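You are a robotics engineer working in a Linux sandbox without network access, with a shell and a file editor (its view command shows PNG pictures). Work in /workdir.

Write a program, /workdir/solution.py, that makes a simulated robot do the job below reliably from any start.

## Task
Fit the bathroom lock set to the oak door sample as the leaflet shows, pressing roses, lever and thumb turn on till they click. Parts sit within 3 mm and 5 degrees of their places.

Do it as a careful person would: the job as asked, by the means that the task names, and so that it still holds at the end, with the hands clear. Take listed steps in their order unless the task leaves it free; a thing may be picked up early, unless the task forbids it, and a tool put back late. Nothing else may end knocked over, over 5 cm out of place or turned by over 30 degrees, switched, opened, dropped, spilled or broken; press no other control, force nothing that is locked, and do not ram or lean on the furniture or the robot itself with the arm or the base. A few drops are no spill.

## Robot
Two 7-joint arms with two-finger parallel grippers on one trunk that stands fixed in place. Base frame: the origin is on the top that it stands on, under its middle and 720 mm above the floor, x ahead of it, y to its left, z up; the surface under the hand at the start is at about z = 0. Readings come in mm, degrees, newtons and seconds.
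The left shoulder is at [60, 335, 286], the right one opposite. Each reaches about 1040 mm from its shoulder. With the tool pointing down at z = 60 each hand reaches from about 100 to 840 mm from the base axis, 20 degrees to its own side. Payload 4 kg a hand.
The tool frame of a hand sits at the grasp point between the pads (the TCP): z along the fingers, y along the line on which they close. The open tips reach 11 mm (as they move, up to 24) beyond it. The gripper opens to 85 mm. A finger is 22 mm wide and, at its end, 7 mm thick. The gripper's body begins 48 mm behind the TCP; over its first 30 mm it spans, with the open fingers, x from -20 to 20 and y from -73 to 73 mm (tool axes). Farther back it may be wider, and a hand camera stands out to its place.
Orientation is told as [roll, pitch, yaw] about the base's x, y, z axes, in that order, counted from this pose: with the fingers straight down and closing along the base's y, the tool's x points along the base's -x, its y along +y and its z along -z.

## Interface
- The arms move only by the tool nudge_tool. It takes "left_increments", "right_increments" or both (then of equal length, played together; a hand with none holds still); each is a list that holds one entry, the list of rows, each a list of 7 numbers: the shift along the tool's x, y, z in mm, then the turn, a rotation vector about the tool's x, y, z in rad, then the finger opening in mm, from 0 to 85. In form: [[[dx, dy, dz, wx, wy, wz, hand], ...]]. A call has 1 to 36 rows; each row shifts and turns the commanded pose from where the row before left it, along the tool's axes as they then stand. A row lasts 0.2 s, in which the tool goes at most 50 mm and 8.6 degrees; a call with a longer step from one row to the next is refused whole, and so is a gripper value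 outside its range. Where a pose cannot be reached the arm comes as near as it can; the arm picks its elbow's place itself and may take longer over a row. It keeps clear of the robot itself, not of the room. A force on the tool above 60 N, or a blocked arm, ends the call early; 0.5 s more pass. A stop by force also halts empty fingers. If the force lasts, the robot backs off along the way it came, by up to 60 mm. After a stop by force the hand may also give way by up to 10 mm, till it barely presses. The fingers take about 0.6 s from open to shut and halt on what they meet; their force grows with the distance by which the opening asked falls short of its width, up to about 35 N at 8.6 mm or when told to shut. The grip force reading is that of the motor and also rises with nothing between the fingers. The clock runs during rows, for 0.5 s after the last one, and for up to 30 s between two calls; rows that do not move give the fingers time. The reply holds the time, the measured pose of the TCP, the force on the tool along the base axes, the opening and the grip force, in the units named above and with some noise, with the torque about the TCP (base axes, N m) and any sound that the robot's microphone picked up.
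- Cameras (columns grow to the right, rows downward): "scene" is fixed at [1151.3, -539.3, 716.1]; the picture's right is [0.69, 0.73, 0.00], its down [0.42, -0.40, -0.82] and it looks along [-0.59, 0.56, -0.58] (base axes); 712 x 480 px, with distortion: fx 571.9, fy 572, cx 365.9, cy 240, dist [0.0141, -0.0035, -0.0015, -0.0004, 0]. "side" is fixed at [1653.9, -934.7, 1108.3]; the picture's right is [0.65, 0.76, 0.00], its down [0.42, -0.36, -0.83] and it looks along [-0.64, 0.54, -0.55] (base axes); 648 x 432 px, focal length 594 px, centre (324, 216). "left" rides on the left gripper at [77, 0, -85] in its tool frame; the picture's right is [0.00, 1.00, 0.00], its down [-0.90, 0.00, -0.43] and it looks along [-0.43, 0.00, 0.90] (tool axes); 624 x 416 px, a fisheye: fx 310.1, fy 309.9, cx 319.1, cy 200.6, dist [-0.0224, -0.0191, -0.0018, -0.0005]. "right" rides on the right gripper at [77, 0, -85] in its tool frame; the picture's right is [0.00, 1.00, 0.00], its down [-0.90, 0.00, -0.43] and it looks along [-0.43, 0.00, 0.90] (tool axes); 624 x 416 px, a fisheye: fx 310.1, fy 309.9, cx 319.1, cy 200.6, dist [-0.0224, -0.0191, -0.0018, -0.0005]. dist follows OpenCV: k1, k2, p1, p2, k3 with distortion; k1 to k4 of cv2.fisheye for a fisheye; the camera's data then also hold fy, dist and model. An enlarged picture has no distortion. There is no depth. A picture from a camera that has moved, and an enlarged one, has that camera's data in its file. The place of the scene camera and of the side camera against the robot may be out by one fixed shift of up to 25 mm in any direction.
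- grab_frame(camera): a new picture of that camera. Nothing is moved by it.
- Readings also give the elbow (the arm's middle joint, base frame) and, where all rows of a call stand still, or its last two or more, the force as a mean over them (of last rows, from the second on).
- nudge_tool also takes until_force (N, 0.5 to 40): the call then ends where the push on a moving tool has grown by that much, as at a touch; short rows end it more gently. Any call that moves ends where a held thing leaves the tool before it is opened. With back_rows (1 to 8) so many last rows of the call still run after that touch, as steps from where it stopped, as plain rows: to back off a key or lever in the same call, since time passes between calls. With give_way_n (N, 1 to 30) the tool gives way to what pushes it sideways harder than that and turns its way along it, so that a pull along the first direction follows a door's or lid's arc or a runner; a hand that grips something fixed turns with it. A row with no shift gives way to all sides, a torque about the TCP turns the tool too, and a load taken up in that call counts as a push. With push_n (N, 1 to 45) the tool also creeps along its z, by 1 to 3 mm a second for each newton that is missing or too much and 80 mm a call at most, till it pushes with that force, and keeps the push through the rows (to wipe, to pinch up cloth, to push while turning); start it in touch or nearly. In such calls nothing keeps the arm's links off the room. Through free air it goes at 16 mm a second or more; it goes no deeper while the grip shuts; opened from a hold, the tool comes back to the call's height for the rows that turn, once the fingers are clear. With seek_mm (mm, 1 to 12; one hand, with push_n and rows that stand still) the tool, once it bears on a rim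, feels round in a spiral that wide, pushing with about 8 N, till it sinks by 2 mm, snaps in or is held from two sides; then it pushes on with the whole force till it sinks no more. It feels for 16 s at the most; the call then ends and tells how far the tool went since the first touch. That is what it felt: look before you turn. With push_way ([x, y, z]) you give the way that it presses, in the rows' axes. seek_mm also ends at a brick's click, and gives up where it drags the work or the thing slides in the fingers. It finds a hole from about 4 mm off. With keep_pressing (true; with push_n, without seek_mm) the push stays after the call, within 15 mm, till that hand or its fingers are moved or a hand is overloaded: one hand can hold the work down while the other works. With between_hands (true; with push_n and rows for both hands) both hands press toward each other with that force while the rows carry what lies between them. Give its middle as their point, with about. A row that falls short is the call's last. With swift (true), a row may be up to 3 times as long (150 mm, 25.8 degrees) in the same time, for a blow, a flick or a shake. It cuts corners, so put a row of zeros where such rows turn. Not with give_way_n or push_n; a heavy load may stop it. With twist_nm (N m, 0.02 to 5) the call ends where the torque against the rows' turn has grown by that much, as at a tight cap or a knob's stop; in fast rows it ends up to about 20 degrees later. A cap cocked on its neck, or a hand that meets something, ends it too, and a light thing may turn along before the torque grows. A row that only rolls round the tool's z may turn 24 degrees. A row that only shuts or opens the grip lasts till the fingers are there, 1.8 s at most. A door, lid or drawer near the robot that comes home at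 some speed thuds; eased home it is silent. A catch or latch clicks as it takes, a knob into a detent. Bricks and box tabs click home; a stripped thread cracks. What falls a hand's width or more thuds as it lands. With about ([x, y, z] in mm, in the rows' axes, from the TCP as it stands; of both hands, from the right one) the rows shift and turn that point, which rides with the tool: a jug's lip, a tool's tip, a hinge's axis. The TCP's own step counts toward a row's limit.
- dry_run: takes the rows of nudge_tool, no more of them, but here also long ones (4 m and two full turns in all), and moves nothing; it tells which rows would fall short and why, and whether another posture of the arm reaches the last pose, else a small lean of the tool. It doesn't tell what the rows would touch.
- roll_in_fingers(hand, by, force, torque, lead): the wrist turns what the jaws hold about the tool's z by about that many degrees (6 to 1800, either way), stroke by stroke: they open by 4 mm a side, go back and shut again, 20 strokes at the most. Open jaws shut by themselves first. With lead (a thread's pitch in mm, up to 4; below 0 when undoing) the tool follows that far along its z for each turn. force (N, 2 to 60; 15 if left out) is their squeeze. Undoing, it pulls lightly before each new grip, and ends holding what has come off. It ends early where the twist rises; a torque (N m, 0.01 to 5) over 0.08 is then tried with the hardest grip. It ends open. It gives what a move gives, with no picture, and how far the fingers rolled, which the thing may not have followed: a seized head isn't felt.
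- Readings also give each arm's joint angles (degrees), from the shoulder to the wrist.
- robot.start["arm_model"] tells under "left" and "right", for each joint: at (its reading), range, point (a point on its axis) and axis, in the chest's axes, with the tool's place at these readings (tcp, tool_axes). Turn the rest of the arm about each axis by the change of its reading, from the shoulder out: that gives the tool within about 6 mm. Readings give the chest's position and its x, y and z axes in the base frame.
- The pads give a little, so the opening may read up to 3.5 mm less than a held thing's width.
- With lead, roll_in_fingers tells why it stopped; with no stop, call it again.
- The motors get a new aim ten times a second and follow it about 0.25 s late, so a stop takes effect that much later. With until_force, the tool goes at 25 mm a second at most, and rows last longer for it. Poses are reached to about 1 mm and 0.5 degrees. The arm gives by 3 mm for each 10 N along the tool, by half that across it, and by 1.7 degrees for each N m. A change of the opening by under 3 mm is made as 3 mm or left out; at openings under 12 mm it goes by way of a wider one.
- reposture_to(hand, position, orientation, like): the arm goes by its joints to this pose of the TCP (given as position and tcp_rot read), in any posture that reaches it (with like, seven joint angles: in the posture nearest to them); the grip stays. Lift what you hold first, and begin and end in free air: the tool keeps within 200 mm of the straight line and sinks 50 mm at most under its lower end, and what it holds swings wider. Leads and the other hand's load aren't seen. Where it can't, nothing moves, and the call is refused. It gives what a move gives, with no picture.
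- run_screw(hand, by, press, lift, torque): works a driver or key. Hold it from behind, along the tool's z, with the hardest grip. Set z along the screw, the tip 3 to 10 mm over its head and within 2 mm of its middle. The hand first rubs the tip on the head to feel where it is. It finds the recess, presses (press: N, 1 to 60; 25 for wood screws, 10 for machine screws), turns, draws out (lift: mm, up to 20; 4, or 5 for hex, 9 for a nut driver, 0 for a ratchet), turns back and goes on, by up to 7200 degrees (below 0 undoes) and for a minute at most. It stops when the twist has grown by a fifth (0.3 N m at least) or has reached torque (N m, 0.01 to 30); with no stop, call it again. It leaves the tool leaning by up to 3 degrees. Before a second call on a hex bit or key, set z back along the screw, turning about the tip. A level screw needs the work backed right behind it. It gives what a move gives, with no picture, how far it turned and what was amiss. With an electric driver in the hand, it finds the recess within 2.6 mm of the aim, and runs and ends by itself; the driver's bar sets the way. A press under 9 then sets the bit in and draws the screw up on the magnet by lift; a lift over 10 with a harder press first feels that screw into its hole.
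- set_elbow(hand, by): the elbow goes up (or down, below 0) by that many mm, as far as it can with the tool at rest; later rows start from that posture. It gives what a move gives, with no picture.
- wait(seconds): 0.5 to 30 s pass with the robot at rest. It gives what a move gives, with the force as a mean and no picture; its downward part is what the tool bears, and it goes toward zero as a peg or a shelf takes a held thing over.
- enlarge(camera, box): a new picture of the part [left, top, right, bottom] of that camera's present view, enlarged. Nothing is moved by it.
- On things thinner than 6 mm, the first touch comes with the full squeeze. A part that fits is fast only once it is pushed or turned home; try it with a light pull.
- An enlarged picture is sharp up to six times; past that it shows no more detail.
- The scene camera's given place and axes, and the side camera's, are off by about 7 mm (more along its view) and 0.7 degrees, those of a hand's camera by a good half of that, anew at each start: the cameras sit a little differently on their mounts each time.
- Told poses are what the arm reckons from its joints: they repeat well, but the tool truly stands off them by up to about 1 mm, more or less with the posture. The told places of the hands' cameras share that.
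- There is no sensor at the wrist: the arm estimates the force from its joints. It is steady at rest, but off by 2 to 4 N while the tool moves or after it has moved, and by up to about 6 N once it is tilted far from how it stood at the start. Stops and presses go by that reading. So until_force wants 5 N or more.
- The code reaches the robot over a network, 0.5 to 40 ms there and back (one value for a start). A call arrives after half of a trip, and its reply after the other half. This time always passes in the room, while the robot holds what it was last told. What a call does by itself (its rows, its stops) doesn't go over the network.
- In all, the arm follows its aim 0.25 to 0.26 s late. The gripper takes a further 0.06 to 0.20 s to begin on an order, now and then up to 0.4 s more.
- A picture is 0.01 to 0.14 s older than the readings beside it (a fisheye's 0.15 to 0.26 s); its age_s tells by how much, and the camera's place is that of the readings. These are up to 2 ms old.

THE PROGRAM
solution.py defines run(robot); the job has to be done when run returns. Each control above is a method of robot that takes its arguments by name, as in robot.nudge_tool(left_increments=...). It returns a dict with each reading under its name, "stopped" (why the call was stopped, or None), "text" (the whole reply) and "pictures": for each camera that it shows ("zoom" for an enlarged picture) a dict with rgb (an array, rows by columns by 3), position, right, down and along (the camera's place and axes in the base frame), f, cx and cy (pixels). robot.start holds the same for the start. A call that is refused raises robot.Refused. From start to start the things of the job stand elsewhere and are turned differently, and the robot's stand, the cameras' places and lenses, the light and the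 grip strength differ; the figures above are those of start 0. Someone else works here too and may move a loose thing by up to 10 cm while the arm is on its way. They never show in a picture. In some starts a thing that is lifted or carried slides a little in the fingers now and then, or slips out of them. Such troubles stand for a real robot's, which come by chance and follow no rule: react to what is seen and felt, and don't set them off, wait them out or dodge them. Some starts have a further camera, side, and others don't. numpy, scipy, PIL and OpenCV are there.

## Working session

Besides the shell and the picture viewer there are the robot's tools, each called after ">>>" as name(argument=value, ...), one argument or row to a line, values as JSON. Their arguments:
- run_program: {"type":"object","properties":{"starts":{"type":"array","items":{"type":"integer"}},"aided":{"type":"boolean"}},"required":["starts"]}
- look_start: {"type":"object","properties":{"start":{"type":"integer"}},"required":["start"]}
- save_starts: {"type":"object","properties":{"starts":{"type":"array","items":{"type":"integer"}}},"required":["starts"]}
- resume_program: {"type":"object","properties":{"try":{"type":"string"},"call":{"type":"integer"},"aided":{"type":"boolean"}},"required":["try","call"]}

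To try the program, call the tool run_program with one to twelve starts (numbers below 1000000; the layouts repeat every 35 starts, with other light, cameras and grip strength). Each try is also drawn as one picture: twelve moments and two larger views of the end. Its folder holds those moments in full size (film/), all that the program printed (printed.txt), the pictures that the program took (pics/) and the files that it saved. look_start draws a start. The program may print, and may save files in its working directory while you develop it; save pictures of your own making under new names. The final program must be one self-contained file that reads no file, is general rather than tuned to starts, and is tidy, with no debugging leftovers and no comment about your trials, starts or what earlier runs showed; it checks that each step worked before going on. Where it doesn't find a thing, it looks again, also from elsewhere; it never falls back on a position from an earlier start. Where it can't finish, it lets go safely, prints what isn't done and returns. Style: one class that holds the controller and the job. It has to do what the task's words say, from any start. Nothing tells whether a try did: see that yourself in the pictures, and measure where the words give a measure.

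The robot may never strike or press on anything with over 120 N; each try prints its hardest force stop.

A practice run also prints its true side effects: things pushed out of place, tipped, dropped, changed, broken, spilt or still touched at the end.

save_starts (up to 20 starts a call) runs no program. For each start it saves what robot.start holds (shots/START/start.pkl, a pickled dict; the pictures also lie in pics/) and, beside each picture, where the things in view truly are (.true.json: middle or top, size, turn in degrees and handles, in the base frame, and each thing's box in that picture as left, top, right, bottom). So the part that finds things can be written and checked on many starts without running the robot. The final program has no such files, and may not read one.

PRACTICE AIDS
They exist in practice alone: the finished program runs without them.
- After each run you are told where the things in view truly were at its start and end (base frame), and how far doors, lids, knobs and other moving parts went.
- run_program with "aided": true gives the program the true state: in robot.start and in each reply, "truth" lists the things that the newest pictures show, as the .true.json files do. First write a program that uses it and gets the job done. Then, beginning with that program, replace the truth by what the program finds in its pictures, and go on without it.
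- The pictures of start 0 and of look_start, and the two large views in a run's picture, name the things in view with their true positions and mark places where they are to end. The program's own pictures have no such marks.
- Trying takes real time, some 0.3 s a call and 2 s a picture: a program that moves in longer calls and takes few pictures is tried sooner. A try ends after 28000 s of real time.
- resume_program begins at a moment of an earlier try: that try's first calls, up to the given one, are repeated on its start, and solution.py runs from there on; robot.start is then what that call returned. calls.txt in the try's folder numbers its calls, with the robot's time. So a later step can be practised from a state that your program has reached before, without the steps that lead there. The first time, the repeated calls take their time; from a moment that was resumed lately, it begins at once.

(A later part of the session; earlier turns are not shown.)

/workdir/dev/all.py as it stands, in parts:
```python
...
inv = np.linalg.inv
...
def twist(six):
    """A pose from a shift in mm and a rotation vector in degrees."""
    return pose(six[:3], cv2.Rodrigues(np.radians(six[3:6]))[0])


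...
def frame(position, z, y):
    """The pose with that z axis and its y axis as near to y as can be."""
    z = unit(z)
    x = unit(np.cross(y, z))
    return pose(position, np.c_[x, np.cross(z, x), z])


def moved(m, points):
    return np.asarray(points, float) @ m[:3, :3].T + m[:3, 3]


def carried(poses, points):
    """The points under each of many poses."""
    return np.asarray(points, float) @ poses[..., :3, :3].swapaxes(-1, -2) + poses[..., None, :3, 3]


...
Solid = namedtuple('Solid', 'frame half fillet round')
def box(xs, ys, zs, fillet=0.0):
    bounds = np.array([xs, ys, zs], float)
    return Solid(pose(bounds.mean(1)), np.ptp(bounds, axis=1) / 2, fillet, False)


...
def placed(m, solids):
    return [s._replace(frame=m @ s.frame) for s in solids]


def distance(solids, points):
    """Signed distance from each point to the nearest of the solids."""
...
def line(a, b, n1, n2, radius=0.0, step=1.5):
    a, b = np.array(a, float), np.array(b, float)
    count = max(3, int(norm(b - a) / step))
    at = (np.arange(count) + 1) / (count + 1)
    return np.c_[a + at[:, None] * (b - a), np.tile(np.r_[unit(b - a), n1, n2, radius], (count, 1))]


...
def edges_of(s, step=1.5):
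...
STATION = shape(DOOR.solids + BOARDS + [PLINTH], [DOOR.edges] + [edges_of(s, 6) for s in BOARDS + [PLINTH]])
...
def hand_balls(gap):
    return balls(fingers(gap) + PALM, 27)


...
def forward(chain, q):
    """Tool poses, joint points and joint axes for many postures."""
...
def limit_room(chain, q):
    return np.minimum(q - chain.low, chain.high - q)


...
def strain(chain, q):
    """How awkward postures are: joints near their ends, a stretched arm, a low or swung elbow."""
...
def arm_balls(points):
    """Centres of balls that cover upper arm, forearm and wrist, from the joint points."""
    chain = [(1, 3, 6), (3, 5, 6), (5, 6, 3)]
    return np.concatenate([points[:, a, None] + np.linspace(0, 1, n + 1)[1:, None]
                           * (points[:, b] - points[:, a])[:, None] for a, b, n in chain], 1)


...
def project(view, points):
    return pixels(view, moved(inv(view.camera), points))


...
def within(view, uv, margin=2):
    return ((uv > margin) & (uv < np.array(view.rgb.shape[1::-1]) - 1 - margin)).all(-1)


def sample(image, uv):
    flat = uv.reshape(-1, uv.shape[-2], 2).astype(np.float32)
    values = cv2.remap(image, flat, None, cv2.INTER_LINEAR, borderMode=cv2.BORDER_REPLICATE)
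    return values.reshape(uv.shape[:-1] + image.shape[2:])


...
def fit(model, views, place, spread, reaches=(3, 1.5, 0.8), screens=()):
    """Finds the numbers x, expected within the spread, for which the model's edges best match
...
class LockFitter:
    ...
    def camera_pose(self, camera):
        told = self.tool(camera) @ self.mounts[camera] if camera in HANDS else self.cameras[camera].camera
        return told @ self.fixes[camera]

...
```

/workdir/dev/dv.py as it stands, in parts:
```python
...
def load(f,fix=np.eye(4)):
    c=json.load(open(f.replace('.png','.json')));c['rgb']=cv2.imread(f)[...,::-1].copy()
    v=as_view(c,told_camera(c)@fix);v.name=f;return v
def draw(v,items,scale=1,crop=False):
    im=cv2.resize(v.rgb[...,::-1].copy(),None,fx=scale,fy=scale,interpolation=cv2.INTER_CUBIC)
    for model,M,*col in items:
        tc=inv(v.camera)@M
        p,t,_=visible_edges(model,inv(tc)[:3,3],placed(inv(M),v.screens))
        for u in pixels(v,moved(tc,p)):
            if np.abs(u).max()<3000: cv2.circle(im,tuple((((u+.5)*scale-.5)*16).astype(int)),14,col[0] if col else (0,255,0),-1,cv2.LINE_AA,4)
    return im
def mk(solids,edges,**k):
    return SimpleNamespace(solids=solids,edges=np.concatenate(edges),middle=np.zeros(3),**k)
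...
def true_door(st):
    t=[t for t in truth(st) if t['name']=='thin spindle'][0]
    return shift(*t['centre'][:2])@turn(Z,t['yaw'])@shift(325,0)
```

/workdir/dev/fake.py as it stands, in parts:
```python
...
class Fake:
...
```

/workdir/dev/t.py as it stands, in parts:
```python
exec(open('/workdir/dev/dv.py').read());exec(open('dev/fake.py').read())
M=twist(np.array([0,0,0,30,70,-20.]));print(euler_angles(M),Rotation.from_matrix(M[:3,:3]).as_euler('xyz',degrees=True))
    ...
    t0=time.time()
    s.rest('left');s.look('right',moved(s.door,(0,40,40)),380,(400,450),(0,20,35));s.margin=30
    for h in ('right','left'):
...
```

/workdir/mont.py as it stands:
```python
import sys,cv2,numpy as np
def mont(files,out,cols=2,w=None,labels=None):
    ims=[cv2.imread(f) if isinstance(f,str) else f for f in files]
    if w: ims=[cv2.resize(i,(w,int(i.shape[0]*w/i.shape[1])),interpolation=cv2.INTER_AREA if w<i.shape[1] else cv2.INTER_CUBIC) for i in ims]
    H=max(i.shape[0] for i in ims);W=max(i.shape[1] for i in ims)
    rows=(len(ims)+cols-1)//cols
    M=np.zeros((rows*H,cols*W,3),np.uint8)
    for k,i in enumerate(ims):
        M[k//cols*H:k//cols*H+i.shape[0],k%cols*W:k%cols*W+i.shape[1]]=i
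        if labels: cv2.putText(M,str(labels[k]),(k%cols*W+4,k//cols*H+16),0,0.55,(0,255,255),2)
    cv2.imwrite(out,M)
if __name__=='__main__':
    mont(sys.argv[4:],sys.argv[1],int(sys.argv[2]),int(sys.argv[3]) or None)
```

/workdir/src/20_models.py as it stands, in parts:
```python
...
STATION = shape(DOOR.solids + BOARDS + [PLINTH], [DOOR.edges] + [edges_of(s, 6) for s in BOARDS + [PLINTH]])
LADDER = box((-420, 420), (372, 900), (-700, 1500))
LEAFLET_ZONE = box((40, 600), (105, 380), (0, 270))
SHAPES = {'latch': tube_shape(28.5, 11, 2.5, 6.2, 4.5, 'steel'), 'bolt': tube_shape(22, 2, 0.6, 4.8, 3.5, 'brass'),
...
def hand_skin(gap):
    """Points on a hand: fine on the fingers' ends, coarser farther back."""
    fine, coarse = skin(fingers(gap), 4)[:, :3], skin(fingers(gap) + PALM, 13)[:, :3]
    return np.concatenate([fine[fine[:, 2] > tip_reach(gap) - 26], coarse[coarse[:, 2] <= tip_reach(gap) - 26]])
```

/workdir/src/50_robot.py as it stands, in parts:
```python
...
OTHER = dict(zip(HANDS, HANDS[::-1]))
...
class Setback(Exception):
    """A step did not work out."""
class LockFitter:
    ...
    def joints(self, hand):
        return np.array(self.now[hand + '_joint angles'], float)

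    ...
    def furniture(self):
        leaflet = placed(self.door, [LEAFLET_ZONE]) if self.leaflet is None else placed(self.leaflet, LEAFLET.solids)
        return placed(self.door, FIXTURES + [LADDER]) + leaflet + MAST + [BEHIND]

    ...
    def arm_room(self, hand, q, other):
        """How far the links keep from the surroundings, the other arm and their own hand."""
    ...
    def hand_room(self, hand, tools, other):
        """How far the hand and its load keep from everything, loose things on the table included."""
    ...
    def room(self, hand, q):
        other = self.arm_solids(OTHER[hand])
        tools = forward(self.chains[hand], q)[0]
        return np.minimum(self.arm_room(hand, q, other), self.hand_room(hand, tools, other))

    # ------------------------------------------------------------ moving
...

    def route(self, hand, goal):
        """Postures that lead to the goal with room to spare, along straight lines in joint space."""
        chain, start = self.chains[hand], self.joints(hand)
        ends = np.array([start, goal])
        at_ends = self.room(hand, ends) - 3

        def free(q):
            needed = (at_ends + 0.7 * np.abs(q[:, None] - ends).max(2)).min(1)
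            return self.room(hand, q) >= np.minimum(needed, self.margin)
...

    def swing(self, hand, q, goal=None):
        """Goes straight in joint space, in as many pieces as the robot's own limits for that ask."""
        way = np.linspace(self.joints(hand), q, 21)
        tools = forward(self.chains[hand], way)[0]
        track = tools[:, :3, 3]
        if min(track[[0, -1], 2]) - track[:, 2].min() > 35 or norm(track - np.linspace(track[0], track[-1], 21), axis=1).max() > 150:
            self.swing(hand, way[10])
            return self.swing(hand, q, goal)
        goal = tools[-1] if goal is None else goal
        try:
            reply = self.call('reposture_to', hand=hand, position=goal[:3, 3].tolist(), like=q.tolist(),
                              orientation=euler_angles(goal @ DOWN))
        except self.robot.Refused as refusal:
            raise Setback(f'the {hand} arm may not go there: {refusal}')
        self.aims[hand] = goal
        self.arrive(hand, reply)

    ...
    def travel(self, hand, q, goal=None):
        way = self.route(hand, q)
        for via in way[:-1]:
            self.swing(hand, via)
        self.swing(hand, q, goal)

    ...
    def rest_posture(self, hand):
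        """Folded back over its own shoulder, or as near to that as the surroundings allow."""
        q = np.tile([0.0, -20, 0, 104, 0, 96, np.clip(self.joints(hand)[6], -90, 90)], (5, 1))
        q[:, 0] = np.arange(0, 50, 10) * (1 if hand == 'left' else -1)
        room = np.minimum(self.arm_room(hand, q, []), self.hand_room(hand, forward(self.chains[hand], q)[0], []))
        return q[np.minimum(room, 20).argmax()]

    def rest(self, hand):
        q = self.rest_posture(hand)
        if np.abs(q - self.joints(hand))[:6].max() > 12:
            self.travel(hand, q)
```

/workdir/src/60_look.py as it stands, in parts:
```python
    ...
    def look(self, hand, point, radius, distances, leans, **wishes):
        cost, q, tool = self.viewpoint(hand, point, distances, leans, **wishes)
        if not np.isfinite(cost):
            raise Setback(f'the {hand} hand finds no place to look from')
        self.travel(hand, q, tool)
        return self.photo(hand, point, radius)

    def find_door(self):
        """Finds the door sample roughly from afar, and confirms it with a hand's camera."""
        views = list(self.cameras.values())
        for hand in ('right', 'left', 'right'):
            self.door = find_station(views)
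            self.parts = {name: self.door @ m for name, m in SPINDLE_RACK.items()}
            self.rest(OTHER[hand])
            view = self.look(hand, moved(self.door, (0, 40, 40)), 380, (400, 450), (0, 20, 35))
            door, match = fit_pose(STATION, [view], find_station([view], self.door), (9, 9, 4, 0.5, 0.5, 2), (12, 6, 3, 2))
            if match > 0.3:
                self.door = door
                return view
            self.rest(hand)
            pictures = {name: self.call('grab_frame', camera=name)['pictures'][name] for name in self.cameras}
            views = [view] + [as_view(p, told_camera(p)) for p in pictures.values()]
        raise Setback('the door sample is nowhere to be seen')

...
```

View /workdir/v/a.png

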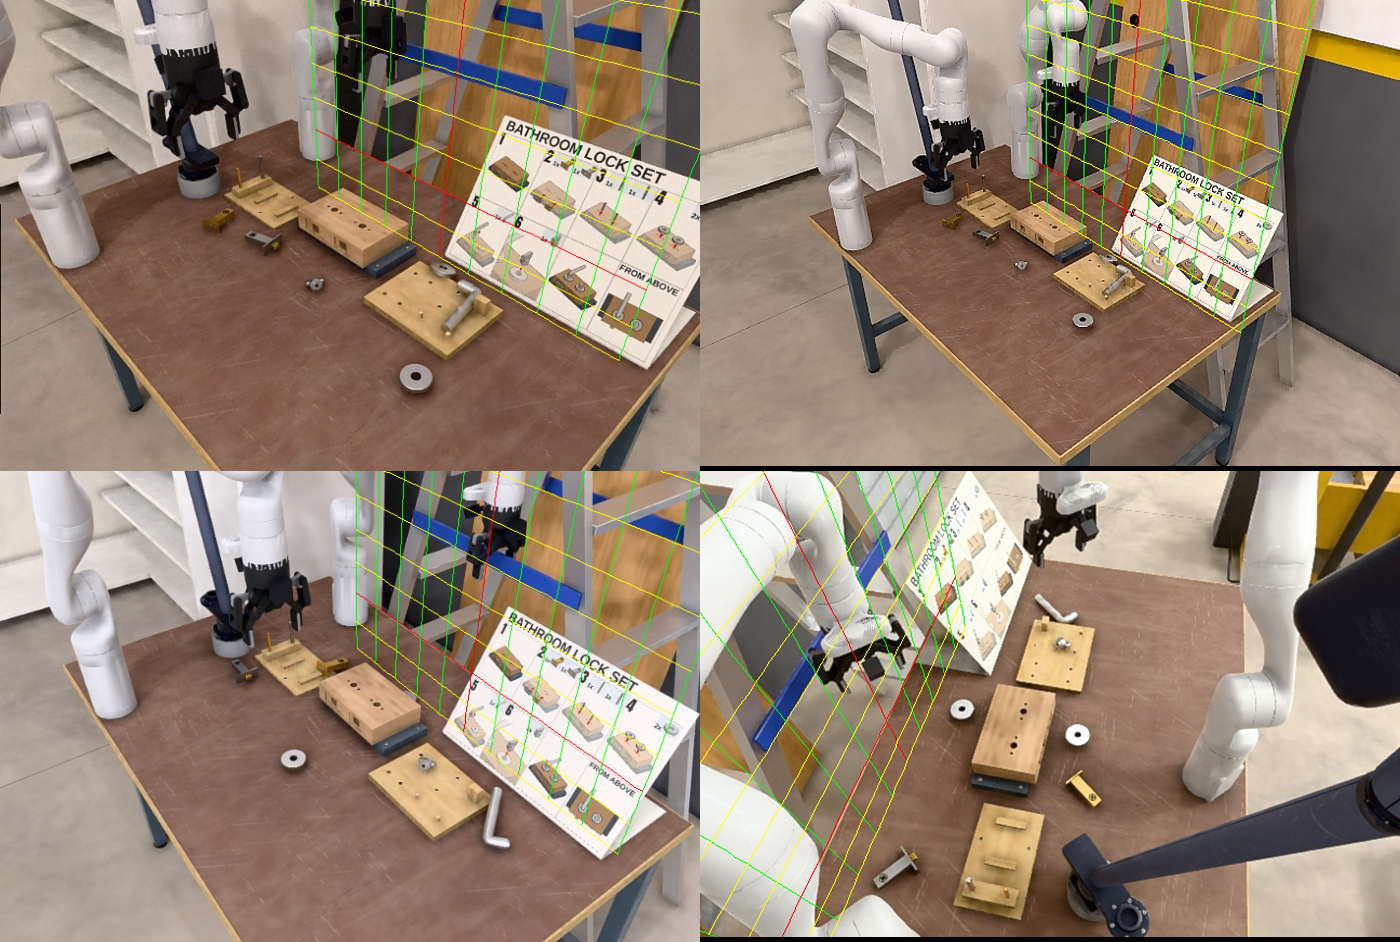

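```bash
cd /workdir && python3 - <<'E'
import re
def sub(f,a,b):
    s=open(f).read();assert s.count(a)==1,(f,a,s.count(a));open(f,'w').write(s.replace(a,b))
sub('src/20_models.py',"LADDER = box((-420, 420), (372, 900), (-700, 1500))\n",
"""LADDER = [box((-300, 300), (376, 824), (-700, 302))] + [
    Solid(frame((300 * k, 600, 175), (-0.245 * k, 0, 1), Y), np.array([52, 224, 930]), 0.0, False) for k in (1, -1)]
""")
sub('src/50_robot.py',"FIXTURES + [LADDER])","FIXTURES + LADDER)")
sub('src/50_robot.py',"        return np.minimum(self.arm_room(hand, q, other), self.hand_room(hand, tools, other))\n","        return np.c_[self.arm_room(hand, q, other), self.hand_room(hand, tools, other)]\n")
s=open('src/50_robot.py').read()
a=s.index("    def route(");b=s.index("    def swing(")
s=s[:a]+'''    def route(self, hand, goal, margin, retreat):
        """Postures that lead to the goal along straight lines in joint space, or None. From tight
        ends the way has to gain room by retreat mm for each degree, until it has the margin."""
        chain, start = self.chains[hand], self.joints(hand)
        ends = np.array([start, goal])
        at_ends = self.room(hand, ends) - 4

        def free(q):
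            needed = (at_ends + retreat * np.abs(q[:, None] - ends).max(2)[..., None]).min(1)
            return (self.room(hand, q) >= np.minimum(needed, margin)).all(1)

        def linked(a, b):
            way = np.linspace(a, b, int(np.abs(b - a) @ (0.4, 0.4, 0.3, 0.35, 0.2, 0.2, 0.1)) + 3)
            return free(way[::4]).all() and free(way).all()

        if linked(start, goal):
            return [goal]
        from_start, to_goal = [], []
        for spread in (8, 16, 28, 45):
            vias = start + self.random.uniform(0, 1, (200, 1)) * (goal - start) + self.random.normal(0, spread, (200, 7))
            vias = vias[(limit_room(chain, vias).min(1) > 8) & (strain(chain, vias) < 6)]
            vias = vias[free(vias)] if len(vias) else vias
            for via in sorted(vias, key=lambda v: norm(v - ends, axis=1).sum())[:30]:
                first, second = linked(start, via), linked(via, goal)
                if first and second:
                    return [via, goal]
                from_start += [via] * bool(first)
                to_goal += [via] * bool(second)
            for a, b in sorted(product(from_start, to_goal), key=lambda pair: norm(pair[0] - pair[1]))[:25]:
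                if linked(a, b):
                    return [a, b, goal]
        return None

'''+s[b:]
s=s.replace("""        way = self.route(hand, q)
""","""        way = self.route(hand, q, self.margin, 0.5) or self.route(hand, q, 12, 0.1)
        if way is None:
            raise Setback(f'the {hand} arm finds no free way')
""").replace("np.minimum(room, 20).argmax()","np.minimum(room, 35).argmax()")
open('src/50_robot.py','w').write(s)
sub('src/60_look.py',"            self.rest(OTHER[hand])\n            view = self.look(hand, moved(self.door, (0, 40, 40))","            view = self.look(hand, moved(self.door, (0, 40, 40))")
sub('dev/t.py',"s.rest('left');s.look('right'","s.look('right'")
E
cat > build.sh <<'E'
#!/bin/sh
cat /workdir/src/*.py "$@" > /workdir/solution.py
E
chmod +x build.sh; time python3 dev/t.py
```

```text
[37.831777405507495, 71.76242052141278, 4.299423883068813] [37.83 71.76  4.3 ]
right [ 19.  28. -17.  89. -15.  56. 116.] [ 15.  17. -36.] 8.211526029992857
right [ 17.  46.   2.  80. -44.  76.  57.] [ -41.   13. -132.] 11.957908793623671
right [ 86.  45.   7.  81.  39.  72. -34.] [  43.   -0. -114.] 18.091832385491767
right [ 59.  54.   7.  34.   4. 103. -48.] [  14.    0. -174.] 23.650966999842055
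left [ 33.  12.   9. 105.  -8.  55. 110.] [-9.  2. 49.] 31.80441289153066
left [ 59.  41.   8.  76.  16.  85. -15.] [-26. -16. 142.] 38.826203966165004
left [ 11.   9.  14. 122. -40.  50.  22.] [  28.    4. -172.] 43.40813592519553
left [ 58.  25. -10. 108.  43.  61. 123.] [ 30. -12. -40.] 50.02584751425626
0 t 50.02584751425626 n 17 cpu 1.5279948711395264
0 t 96.96488596455038 n 39 cpu 6.569004058837891
3 t 48.13085005932992 n 15 cpu 1.2623248100280762
3 t 100.88409316619185 n 37 cpu 5.910433292388916
5 t 54.187821509734775 n 18 cpu 1.40366530418396
5 t 112.0401212207679 n 39 cpu 6.040088415145874
22 t 60.76953250892335 n 17 cpu 1.343479871749878
22 t 113.82571828287332 n 41 cpu 6.275605201721191
17 t 58.99688604664416 n 18 cpu 1.3717701435089111
17 t 107.7800298609098 n 39 cpu 6.261598110198975
real	0m31.425s
user	0m31.351s
sys	0m0.276s
```

```bash
cd /workdir && ./build.sh dev/collect.py
```

```text
(no output)
```

>>> run_program(
  starts=[0,3],
  aided=true,
)

```text
start 0: the program ran to its end; ended at 155 s after 108 calls; force stops 0; side effects: none; picture: runs/019_start0/film.png
truly, at the start (base frame, mm): tubular latch middle [304.0, -29.0, 11.0], turned 103.0 degrees; thick spindle middle [105.0, 115.0, 46.0], turned 0.0 degrees; tubular bolt middle [168.0, -47.0, 10.0], turned 21.0 degrees; thin spindle middle [105.0, 50.0, 42.0], turned 0.0 degrees; door rose middle [780.0, -72.0, 9.0], turned 76.0 degrees; door rose middle [635.0, 165.0, 10.0], turned -174.0 degrees; lever handle middle [724.0, 96.0, 24.0], turned 8.0 degrees; thumb turn middle [488.0, -36.0, 10.0], turned 153.0 degrees
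truly, at the end (base frame, mm): tubular latch middle [304.0, -29.0, 11.0], turned 103.0 degrees; thick spindle middle [105.0, 115.0, 46.0], turned 0.0 degrees; tubular bolt middle [168.0, -47.0, 10.0], turned 21.0 degrees; thin spindle middle [105.0, 50.0, 42.0], turned 0.0 degrees; door rose middle [780.0, -72.0, 9.0], turned 76.0 degrees; door rose middle [635.0, 165.0, 10.0], turned -174.0 degrees; lever handle middle [724.0, 96.0, 24.0], turned 8.0 degrees; thumb turn middle [488.0, -36.0, 10.0], turned 153.0 degrees; step ladder middle [430.0, 650.0, 175.0], turned 90.0 degrees
['tubular latch', 'thick spindle', 'tubular bolt', 'thin spindle', 'door rose', 'door rose', 'lever handle', 'thumb turn']
t=5 cpu=2 door [429.93  49.23  -3.22] 0.6408433755528143
t=37 cpu=3 cal 0.612189706695267 [430.51  50.86  -0.33] [ 0.41  1.62 -3.15  0.2   0.18  0.78]
t=73 cpu=5 cal 0.5971654783234192 [429.86  50.89  -0.09] -0.003899788646653701 [ 3.92  0.55  0.56  0.29 -0.24  0.38] [ 0.11  1.84 -3.45  0.22  0.19  0.84]
t=77 cpu=5 scene [ 9.8   0.6   4.07 -0.27 -0.54  0.8 ] 0.5705731005590418
t=77 cpu=5 leaflet [380.5  263.37  -0.33] 0.5720228083244233
t=81 cpu=6 survey left [169.87 210.9   10.07]
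t=84 cpu=6 survey left [449.87 240.88  10.07]
t=92 cpu=6 close left thick spindle
t=99 cpu=7 survey right [149.85 -39.1    9.85]
t=102 cpu=7 survey right [449.85 -79.12   9.79]
t=106 cpu=8 survey right [739.85 -59.14   9.79]
t=109 cpu=8 survey right [759.86 120.86   9.94]
t=116 cpu=9 close right tubular latch
t=123 cpu=10 close right tubular bolt
t=132 cpu=10 close right door rose
t=141 cpu=11 close right door rose
t=148 cpu=12 close right lever handle
t=155 cpu=13 close right thumb turn

start 3: the program crashed; ended at 5 s after 4 calls; force stops 0; side effects: ladder is still touched; picture: runs/019_start3/film.png
truly, at the start (base frame, mm): tubular latch middle [118.0, -37.0, 11.0], turned 87.0 degrees; thick spindle middle [105.0, 115.0, 46.0], turned 0.0 degrees; tubular bolt middle [235.0, 152.0, 13.0], turned 0.0 degrees; thin spindle middle [105.0, 50.0, 42.0], turned 0.0 degrees; door rose middle [442.0, 211.0, 9.0], turned 151.0 degrees; door rose middle [463.0, -100.0, 9.0], turned 89.0 degrees; lever handle middle [826.0, 125.0, 18.0], turned -76.0 degrees; thumb turn middle [639.0, 105.0, 24.0], turned 116.0 degrees; step ladder middle [430.0, 650.0, 175.0], turned 90.0 degrees; lock set leaflet middle [780.0, 307.0, 133.0], turned 0.0 degrees
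truly, at the end (base frame, mm): tubular latch middle [118.0, -37.0, 11.0], turned 87.0 degrees; thick spindle middle [105.0, 115.0, 46.0], turned 0.0 degrees; tubular bolt middle [235.0, 152.0, 13.0], turned 0.0 degrees; thin spindle middle [105.0, 50.0, 42.0], turned 0.0 degrees; door rose middle [442.0, 211.0, 9.0], turned 151.0 degrees; door rose middle [463.0, -100.0, 9.0], turned 89.0 degrees; lever handle middle [826.0, 125.0, 18.0], turned -76.0 degrees; thumb turn middle [639.0, 105.0, 24.0], turned 116.0 degrees; step ladder middle [431.0, 626.0, 181.0], turned 90.0 degrees; lock set leaflet middle [780.0, 307.0, 133.0], turned 0.0 degrees
['tubular latch', 'thick spindle', 'tubular bolt', 'thin spindle', 'door rose', 'door rose', 'lever handle', 'thumb turn', 'step ladder', 'lock set leaflet']
t=4 cpu=2 door [431.75  46.99  -4.45] -0.5016557263476387
Traceback (most recent call last):
  File "solution.py", line 1017, in run
    note('cal',s.calibrate('right',views),s.door[:3,3],untwist(s.fixes['right']))
               ~~~~~~~~~~~^^^^^^^^^^^^^^^
  File "solution.py", line 986, in calibrate
    self.rest(OTHER[hand])
    ~~~~~~~~~^^^^^^^^^^^^^
  File "solution.py", line 911, in rest
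    self.travel(hand, q)
    ~~~~~~~~~~~^^^^^^^^^
  File "solution.py", line 869, in travel
    self.swing(hand, via)
    ~~~~~~~~~~^^^^^^^^^^^
  File "solution.py", line 853, in swing
    self.arrive(hand, reply)
    ~~~~~~~~~~~^^^^^^^^^^^^^
  File "solution.py", line 861, in arrive
    raise Setback(f"the {hand} hand did not arrive: {reply['stopped'] or 'it fell short'}")
<run_path>.Setback: the left hand did not arrive: it fell short
```

```bash
cd /workdir; cat runs/019_start3/calls.txt | cut -c1-400; ls runs/019_start3 runs/019_start3/film; stat -c '%y %n' runs/019_start*/printed.txt runs/019_start*/pics/00*
```

```text
1 2.8 s reposture_to
2 3.8 s wait
3 3.8 s enlarge
4 5.3 s reposture_to
runs/019_start3:
calls.txt
data.pkl
film
film.png
pics
printed.txt
solution.py

runs/019_start3/film:
00_0s.png
01_0s.png
02_0s.png
03_5s.png
04_5s.png
05_5s.png
06_5s.png
07_5s.png
08_5s.png
09_5s.png
10_5s.png
11_5s.png
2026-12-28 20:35:52.030438773 +0000 runs/019_start0/printed.txt
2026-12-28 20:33:54.132994437 +0000 runs/019_start3/printed.txt
1970-01-01 00:00:00.000000000 +0000 runs/019_start0/pics/000_left.json
1970-01-01 00:00:00.000000000 +0000 runs/019_start0/pics/000_left.png
1970-01-01 00:00:00.000000000 +0000 runs/019_start0/pics/000_right.json
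1970-01-01 00:00:00.000000000 +0000 runs/019_start0/pics/000_right.png
1970-01-01 00:00:00.000000000 +0000 runs/019_start0/pics/000_scene.json
1970-01-01 00:00:00.000000000 +0000 runs/019_start0/pics/000_scene.png
1970-01-01 00:00:00.000000000 +0000 runs/019_start0/pics/000_side.json
1970-01-01 00:00:00.000000000 +0000 runs/019_start0/pics/000_side.png
1970-01-01 00:00:00.000000000 +0000 runs/019_start0/pics/003_zoom.json
1970-01-01 00:00:00.000000000 +0000 runs/019_start0/pics/003_zoom.png
1970-01-01 00:00:00.000000000 +0000 runs/019_start0/pics/008_zoom.json
1970-01-01 00:00:00.000000000 +0000 runs/019_start0/pics/008_zoom.png
1970-01-01 00:00:00.000000000 +0000 runs/019_start3/pics/000_left.json
1970-01-01 00:00:00.000000000 +0000 runs/019_start3/pics/000_left.png
1970-01-01 00:00:00.000000000 +0000 runs/019_start3/pics/000_right.json
1970-01-01 00:00:00.000000000 +0000 runs/019_start3/pics/000_right.png
1970-01-01 00:00:00.000000000 +0000 runs/019_start3/pics/000_scene.json
1970-01-01 00:00:00.000000000 +0000 runs/019_start3/pics/000_scene.png
1970-01-01 00:00:00.000000000 +0000 runs/019_start3/pics/000_side.json
1970-01-01 00:00:00.000000000 +0000 runs/019_start3/pics/000_side.png
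1970-01-01 00:00:00.000000000 +0000 runs/019_start3/pics/003_zoom.json
1970-01-01 00:00:00.000000000 +0000 runs/019_start3/pics/003_zoom.png
```

View /workdir/runs/019_start3/film.png

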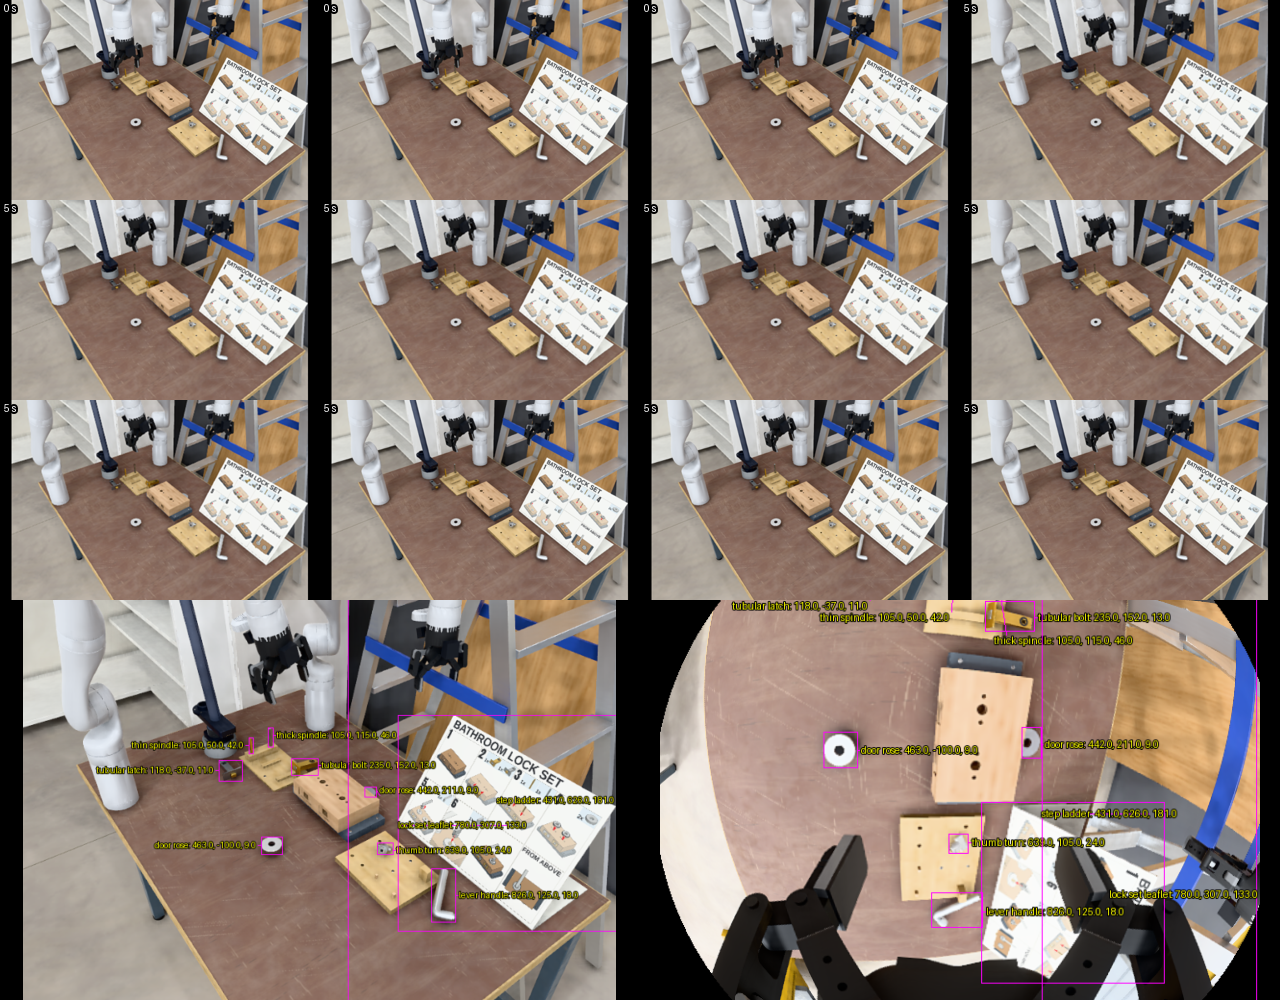

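```bash
cd /workdir && cat > dev/t2.py <<'E'
exec(open('/workdir/dev/dv.py').read());exec(open('dev/fake.py').read())
ims=[]
for st in range(35):
    f=Fake(st);s=LockFitter(f);s.door=true_door(st);h='left'
    tools,points,_=forward(s.chains[h],s.joints(h)[None])
    L=placed(s.door,LADDER)
    a=distance(L,arm_balls(points))[0]-50;c=hand_balls(85);b=distance(L,carried(tools,c[:,:3]))[0]-c[:,3]
    if min(a.min(),b.min())<30: print(st,'arm',a.round(),'hand',b.min().round(),'elbow',moved(inv(s.door),points[0,3]).round(),'wrist',moved(inv(s.door),points[0,5]).round(),'tcp',moved(inv(s.door),tools[0,:3,3]).round())
for st,cam in ((0,'side'),(3,'side'),(22,'side'),(5,'side'),(17,'side'),(7,'side')):
    f=f'shots/{st}/pics/000_{cam}.png'
    if not os.path.exists(f): f=f'shots/{st}/pics/000_scene.png'
    v=load(f);D=true_door(st)
    ims.append(draw(v,[(mk([],[edges_of(x,8) for x in LADDER]),D)]))
mont(ims,'v/a.png',3,560)
E
python3 dev/t2.py
```

```text
3 arm [ 61.  75.  89. 105. 121. 137. 108.  80.  63.  68.  90.  45.  58.  71.  85.] hand -24.0 elbow [-212.  189.  665.] wrist [ 45. 360. 604.] tcp [ 45. 360. 295.]
4 arm [ 70.  60.  50.  40.  30.  21.   5.  22.  41.  64. 100. 145. 153. 163. 148.] hand 76.0 elbow [-293.  342.  682.] wrist [-12. 228. 600.] tcp [-12. 228. 291.]
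7 arm [ 71.  62.  53.  44.  35.  27.   8.  23.  39.  59.  94. 137. 147. 156. 126.] hand 60.0 elbow [-297.  337.  684.] wrist [-18. 237. 577.] tcp [-18. 237. 268.]
8 arm [ 54.  27.   6.  -8. -21. -34. -61. -37.   7.  51.  95. 142. 146. 150. 155.] hand 133.0 elbow [-257.  451.  635.] wrist [-86. 188. 660.] tcp [-86. 187. 351.]
10 arm [ 63.  46.  30.  19.  12.   6. -27.  -7.  32.  71. 110. 153. 156. 160. 165.] hand 147.0 elbow [-291.  410.  665.] wrist [-80. 178. 676.] tcp [-80. 177. 366.]
11 arm [ 57.  34.  11. -11. -29. -44. -53. -35.  -0.  50. 102.  81.  91. 101. 104.] hand 23.0 elbow [-244.  398.  650.] wrist [ 45. 287. 595.] tcp [ 46. 287. 286.]
12 arm [ 67.  55.  42.  30.  17.   4.   7.  28.  50.  80. 120. 166. 175. 184. 150.] hand 86.0 elbow [-274.  341.  676.] wrist [ -3. 211. 582.] tcp [ -4. 211. 272.]
15 arm [ 66.  52.  38.  26.  15.   8. -24.  -2.  22.  49.  89. 135. 144. 153. 163.] hand 83.0 elbow [-290.  377.  674.] wrist [-14. 231. 636.] tcp [-14. 231. 326.]
16 arm [ 57.  34.  16.   5.  -5. -15. -46. -32.  10.  52.  95. 142. 145. 150. 155.] hand 122.0 elbow [-274.  442.  646.] wrist [-87. 190. 632.] tcp [-88. 190. 322.]
19 arm [ 63.  46.  29.  14.   3.  -6. -24.  13.  52.  91. 131. 177. 181. 185. 191.] hand 157.0 elbow [-279.  391.  666.] wrist [-69. 157. 644.] tcp [-69. 157. 335.]
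21 arm [ 69.  58.  47.  37.  26.  17.   2.  22.  43.  68. 105. 149. 158. 166. 176.] hand 97.0 elbow [-291.  347.  681.] wrist [ -7. 218. 640.] tcp [ -7. 218. 330.]
24 arm [ 54.  28.   7.  -5. -18. -30. -57. -45.  -1.  43.  87. 134. 137. 141. 146.] hand 126.0 elbow [-262.  458.  633.] wrist [-91. 196. 663.] tcp [-91. 195. 353.]
25 arm [ 89. 100. 112. 124. 136. 148. 112.  87.  75.  64.  57.  74.  83.  93. 104.] hand 25.0 elbow [-348.  217.  696.] wrist [-53. 285. 613.] tcp [-52. 285. 303.]
26 arm [ 64.  48.  33.  20.  11.   4. -36. -13.  13.  42.  83. 130. 138. 147. 157.] hand 86.0 elbow [-288.  392.  669.] wrist [-17. 234. 650.] tcp [-16. 234. 340.]
27 arm [ 65.  49.  34.  20.   8.  -2. -10.  26.  64. 102. 142. 187. 191. 195. 201.] hand 166.0 elbow [-281.  375.  671.] wrist [-65. 149. 643.] tcp [-65. 148. 334.]
30 arm [ 66.  51.  39.  32.  29.  26. -20. -37. -12.  14.  50.  96. 105. 114. 124.] hand 65.0 elbow [-310.  413.  670.] wrist [-35. 262. 656.] tcp [-35. 262. 346.]
34 arm [ 66.  51.  36.  23.   9.  -2. -15.  10.  35.  65. 106. 153. 161. 170. 179.] hand 98.0 elbow [-280.  366.  673.] wrist [ -6. 216. 636.] tcp [ -6. 216. 326.]
```

View /workdir/v/a.png

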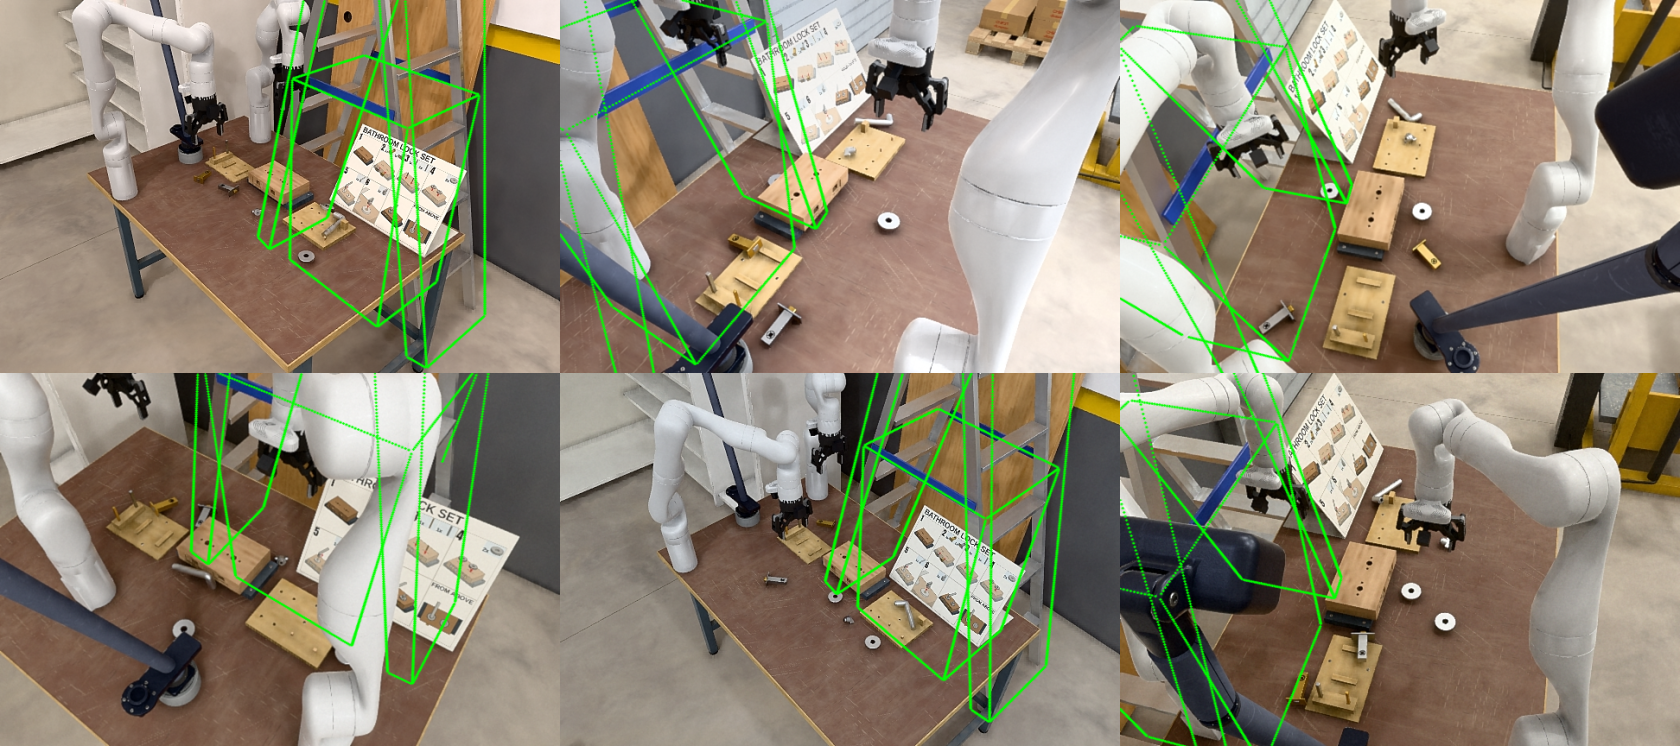

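```bash
cd /workdir && cat > dev/t2.py <<'E'
exec(open('/workdir/dev/dv.py').read())
c=[]
for st in range(40):
    D=true_door(st)
    for cam in ('scene','side'):
        f=f'shots/{st}/pics/000_{cam}.png'
        if not os.path.exists(f): continue
        v=load(f);P=moved(D,[(x,380,z) for x in range(-350,351,50) for z in range(100,1000,50)])
        c.append((within(v,project(v,P)).mean(),st,cam))
c.sort(reverse=True);print(c[:12])
ims=[]
for _,st,cam in c[:4]:
    v=load(f'shots/{st}/pics/000_{cam}.png');D=true_door(st);v.slack=.1
    x,m=fit(STATION,[v],lambda x,v:inv(v.camera@twist(x))@D,[18,18,18,.7,.7,.7],(40,25,12,6,3,2));v.camera=v.camera@twist(x);print(st,cam,x,m)
    xs,zs=np.meshgrid(np.arange(-450,450,1.5),np.arange(1100,-50,-1.5))
    im=sample(v.rgb[...,::-1].copy(),project(v,moved(D,np.dstack([xs,0*xs+380,zs]))))
    for x in range(-400,401,100): cv2.line(im,(int((x+450)/1.5),0),(int((x+450)/1.5),900),(0,255,0) if x else (0,0,255),1)
    for z in range(0,1101,100): cv2.line(im,(0,int((1100-z)/1.5)),(600,int((1100-z)/1.5)),(0,255,0) if z%500 else (0,0,255),1)
    ims.append(im)
mont(ims[:3],'v/a.png',3)
E
python3 dev/t2.py
```

```text
[(np.float64(0.9333333333333333), 16, 'side'), (np.float64(0.8740740740740741), 32, 'side'), (np.float64(0.8592592592592593), 10, 'side'), (np.float64(0.8148148148148148), 4, 'side'), (np.float64(0.7296296296296296), 26, 'side'), (np.float64(0.7037037037037037), 9, 'side'), (np.float64(0.7), 33, 'side'), (np.float64(0.6962962962962963), 20, 'side'), (np.float64(0.6925925925925925), 17, 'side'), (np.float64(0.6777777777777778), 34, 'side'), (np.float64(0.6777777777777778), 13, 'side'), (np.float64(0.6777777777777778), 12, 'side')]
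16 side [  2.31  -8.18 -16.18  -0.13  -0.34  -0.25] 0.17215199319454094
32 side [  9.19 -12.35  21.3   -0.15  -0.12   0.17] 0.48935306822336555
10 side [12.8  -0.12  4.98  0.07  0.21  0.46] 0.47625738401451556
4 side [ 5.84 -4.08  4.3  -0.04 -0.22  0.3 ] 0.4901921682090532
```

View /workdir/v/a.png

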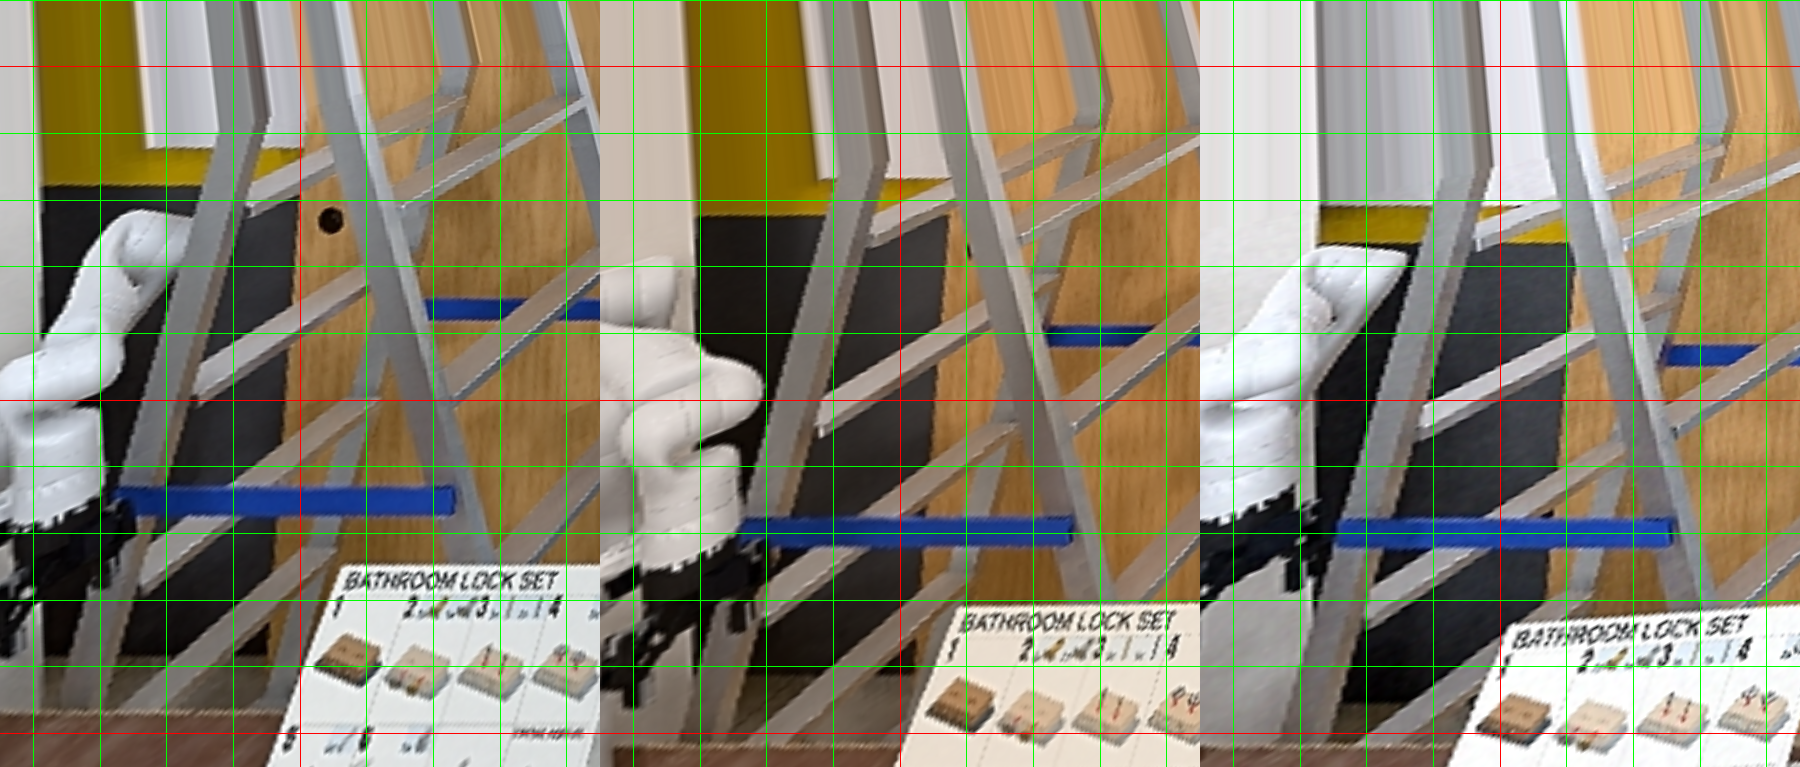

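```bash
cd /workdir && cat > dev/sub.py <<'E'
def sub(f,a,b):
    s=open(f).read();assert s.count(a)==1,(f,a,s.count(a));open(f,'w').write(s.replace(a,b))
def cut(f,a,b,new):
    "replace from marker a up to (not including) marker b"
    s=open(f).read();i=s.index(a);j=s.index(b,i) if b else len(s);open(f,'w').write(s[:i]+new+s[j:])
E
python3 - <<'E'
exec(open('dev/sub.py').read())
cut('src/20_models.py',"LADDER = ","LEAFLET_ZONE",
"""LADDER = [box((-300, 300), (376, 824), (-700, 200)), box((-258, 258), (376, 392), (180, 324))] + [
    Solid(frame((281 * k, 600, 175), (-0.28 * k, 0, 1), Y), np.array([depth, width, 930]), 0.0, False)
    for k in (1, -1) for depth, width in ((29, 222), (44, 195))]
""")
sub('src/50_robot.py',"""            way = np.linspace(a, b, int(np.abs(b - a) @ (0.4, 0.4, 0.3, 0.35, 0.2, 0.2, 0.1)) + 3)
""","""            count = int(np.abs(b - a) @ (0.4, 0.4, 0.3, 0.35, 0.2, 0.2, 0.1)) + 2
            way = a + np.r_[1:count, 0.25, 0.5, count - 0.5, count - 0.25][:, None] / count * (b - a)
""")
E
cat > dev/t2.py <<'E'
exec(open('/workdir/dev/dv.py').read());exec(open('dev/fake.py').read())
for st in range(35):
    f=Fake(st);s=LockFitter(f);s.door=true_door(st);h='left';L=placed(s.door,LADDER)
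    s.photo=lambda h,p,r:SimpleNamespace(camera=s.camera_pose(h))
    s.look('right',moved(s.door,(0,40,40)),380,(400,450),(0,20,35));s.margin=30
    q=s.rest_posture(h);t0=time.time()
    way=s.route(h,q,30,.5);tag='A'
    if way is None: way=s.route(h,q,12,.1);tag='B'
    if way is None: print(st,'NONE');continue
    P=[s.joints(h)]+way;Q=np.concatenate([np.linspace(a,b,100) for a,b in zip(P,P[1:])])
    tools,points,_=forward(s.chains[h],Q)
    a=distance(L,arm_balls(points)).min(1)-46;b=distance(L,carried(tools,hand_skin(85))).min(1)
    print(st,tag,len(way),'arm %.0f min %.0f end %.0f | hand %.0f min %.0f end %.0f'%(a[0],a.min(),a[-1],b[0],b.min(),b[-1]),q[0],'%.1fs'%(time.time()-t0))
E
python3 dev/t2.py
```

```text
0 A 1 arm 84 min 53 end 53 | hand 166 min 46 end 46 0.0 0.0s
1 A 1 arm 91 min 62 end 62 | hand 176 min 47 end 47 0.0 0.0s
2 A 1 arm 103 min 62 end 62 | hand 193 min 47 end 47 0.0 0.0s
3 B 2 arm 36 min 29 end 104 | hand 10 min 8 end 66 20.0 1.8s
4 A 1 arm 31 min 31 end 62 | hand 74 min 47 end 47 0.0 0.0s
5 A 1 arm 193 min 193 end 353 | hand 177 min 177 end 325 0.0 0.0s
6 A 1 arm 89 min 53 end 53 | hand 111 min 46 end 46 0.0 0.0s
7 A 1 arm 32 min 32 end 62 | hand 65 min 47 end 47 0.0 0.0s
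8 A 1 arm -21 min -21 end 62 | hand 131 min 47 end 47 0.0 0.0s
9 A 1 arm 110 min 62 end 62 | hand 177 min 47 end 47 0.0 0.0s
10 A 1 arm 19 min 19 end 62 | hand 147 min 47 end 47 0.0 0.0s
11 A 1 arm -32 min -32 end 62 | hand 15 min 15 end 47 0.0 0.0s
12 A 1 arm 32 min 32 end 62 | hand 91 min 47 end 47 0.0 0.0s
13 A 1 arm 97 min 62 end 62 | hand 150 min 47 end 47 0.0 0.0s
14 A 1 arm 88 min 56 end 119 | hand 33 min 33 end 68 20.0 0.0s
15 A 1 arm 9 min 9 end 62 | hand 81 min 47 end 47 0.0 0.0s
16 A 1 arm -10 min -10 end 62 | hand 118 min 47 end 47 0.0 0.0s
17 A 1 arm 174 min 87 end 89 | hand 181 min 69 end 73 0.0 0.0s
18 A 1 arm 100 min 62 end 62 | hand 136 min 47 end 47 0.0 0.0s
19 A 1 arm 26 min 26 end 62 | hand 153 min 47 end 47 0.0 0.0s
20 A 1 arm 93 min 53 end 53 | hand 200 min 46 end 46 0.0 0.0s
21 A 1 arm 31 min 31 end 62 | hand 94 min 47 end 47 0.0 0.0s
22 A 1 arm 68 min 54 end 146 | hand 52 min 39 end 100 0.0 0.0s
23 A 1 arm 74 min 62 end 62 | hand 110 min 47 end 47 0.0 0.0s
24 A 1 arm -21 min -21 end 62 | hand 125 min 47 end 47 0.0 0.0s
25 A 1 arm 60 min 54 end 120 | hand 23 min 23 end 68 20.0 0.0s
26 A 1 arm -2 min -2 end 62 | hand 87 min 47 end 47 0.0 0.0s
27 A 1 arm 34 min 34 end 62 | hand 161 min 47 end 47 0.0 0.0s
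28 A 1 arm 98 min 62 end 62 | hand 162 min 47 end 47 0.0 0.0s
29 A 1 arm 112 min 62 end 62 | hand 156 min 47 end 47 0.0 0.0s
30 A 1 arm -6 min -6 end 62 | hand 60 min 47 end 47 0.0 0.0s
31 A 1 arm 96 min 62 end 62 | hand 173 min 47 end 47 0.0 0.0s
32 A 1 arm 87 min 53 end 53 | hand 138 min 46 end 46 0.0 0.0s
33 A 1 arm 96 min 62 end 62 | hand 175 min 47 end 47 0.0 0.0s
34 A 1 arm 17 min 17 end 62 | hand 95 min 47 end 47 0.0 0.0s
```

```bash
cd /workdir && ./build.sh dev/collect.py
```

```text
(no output)
```

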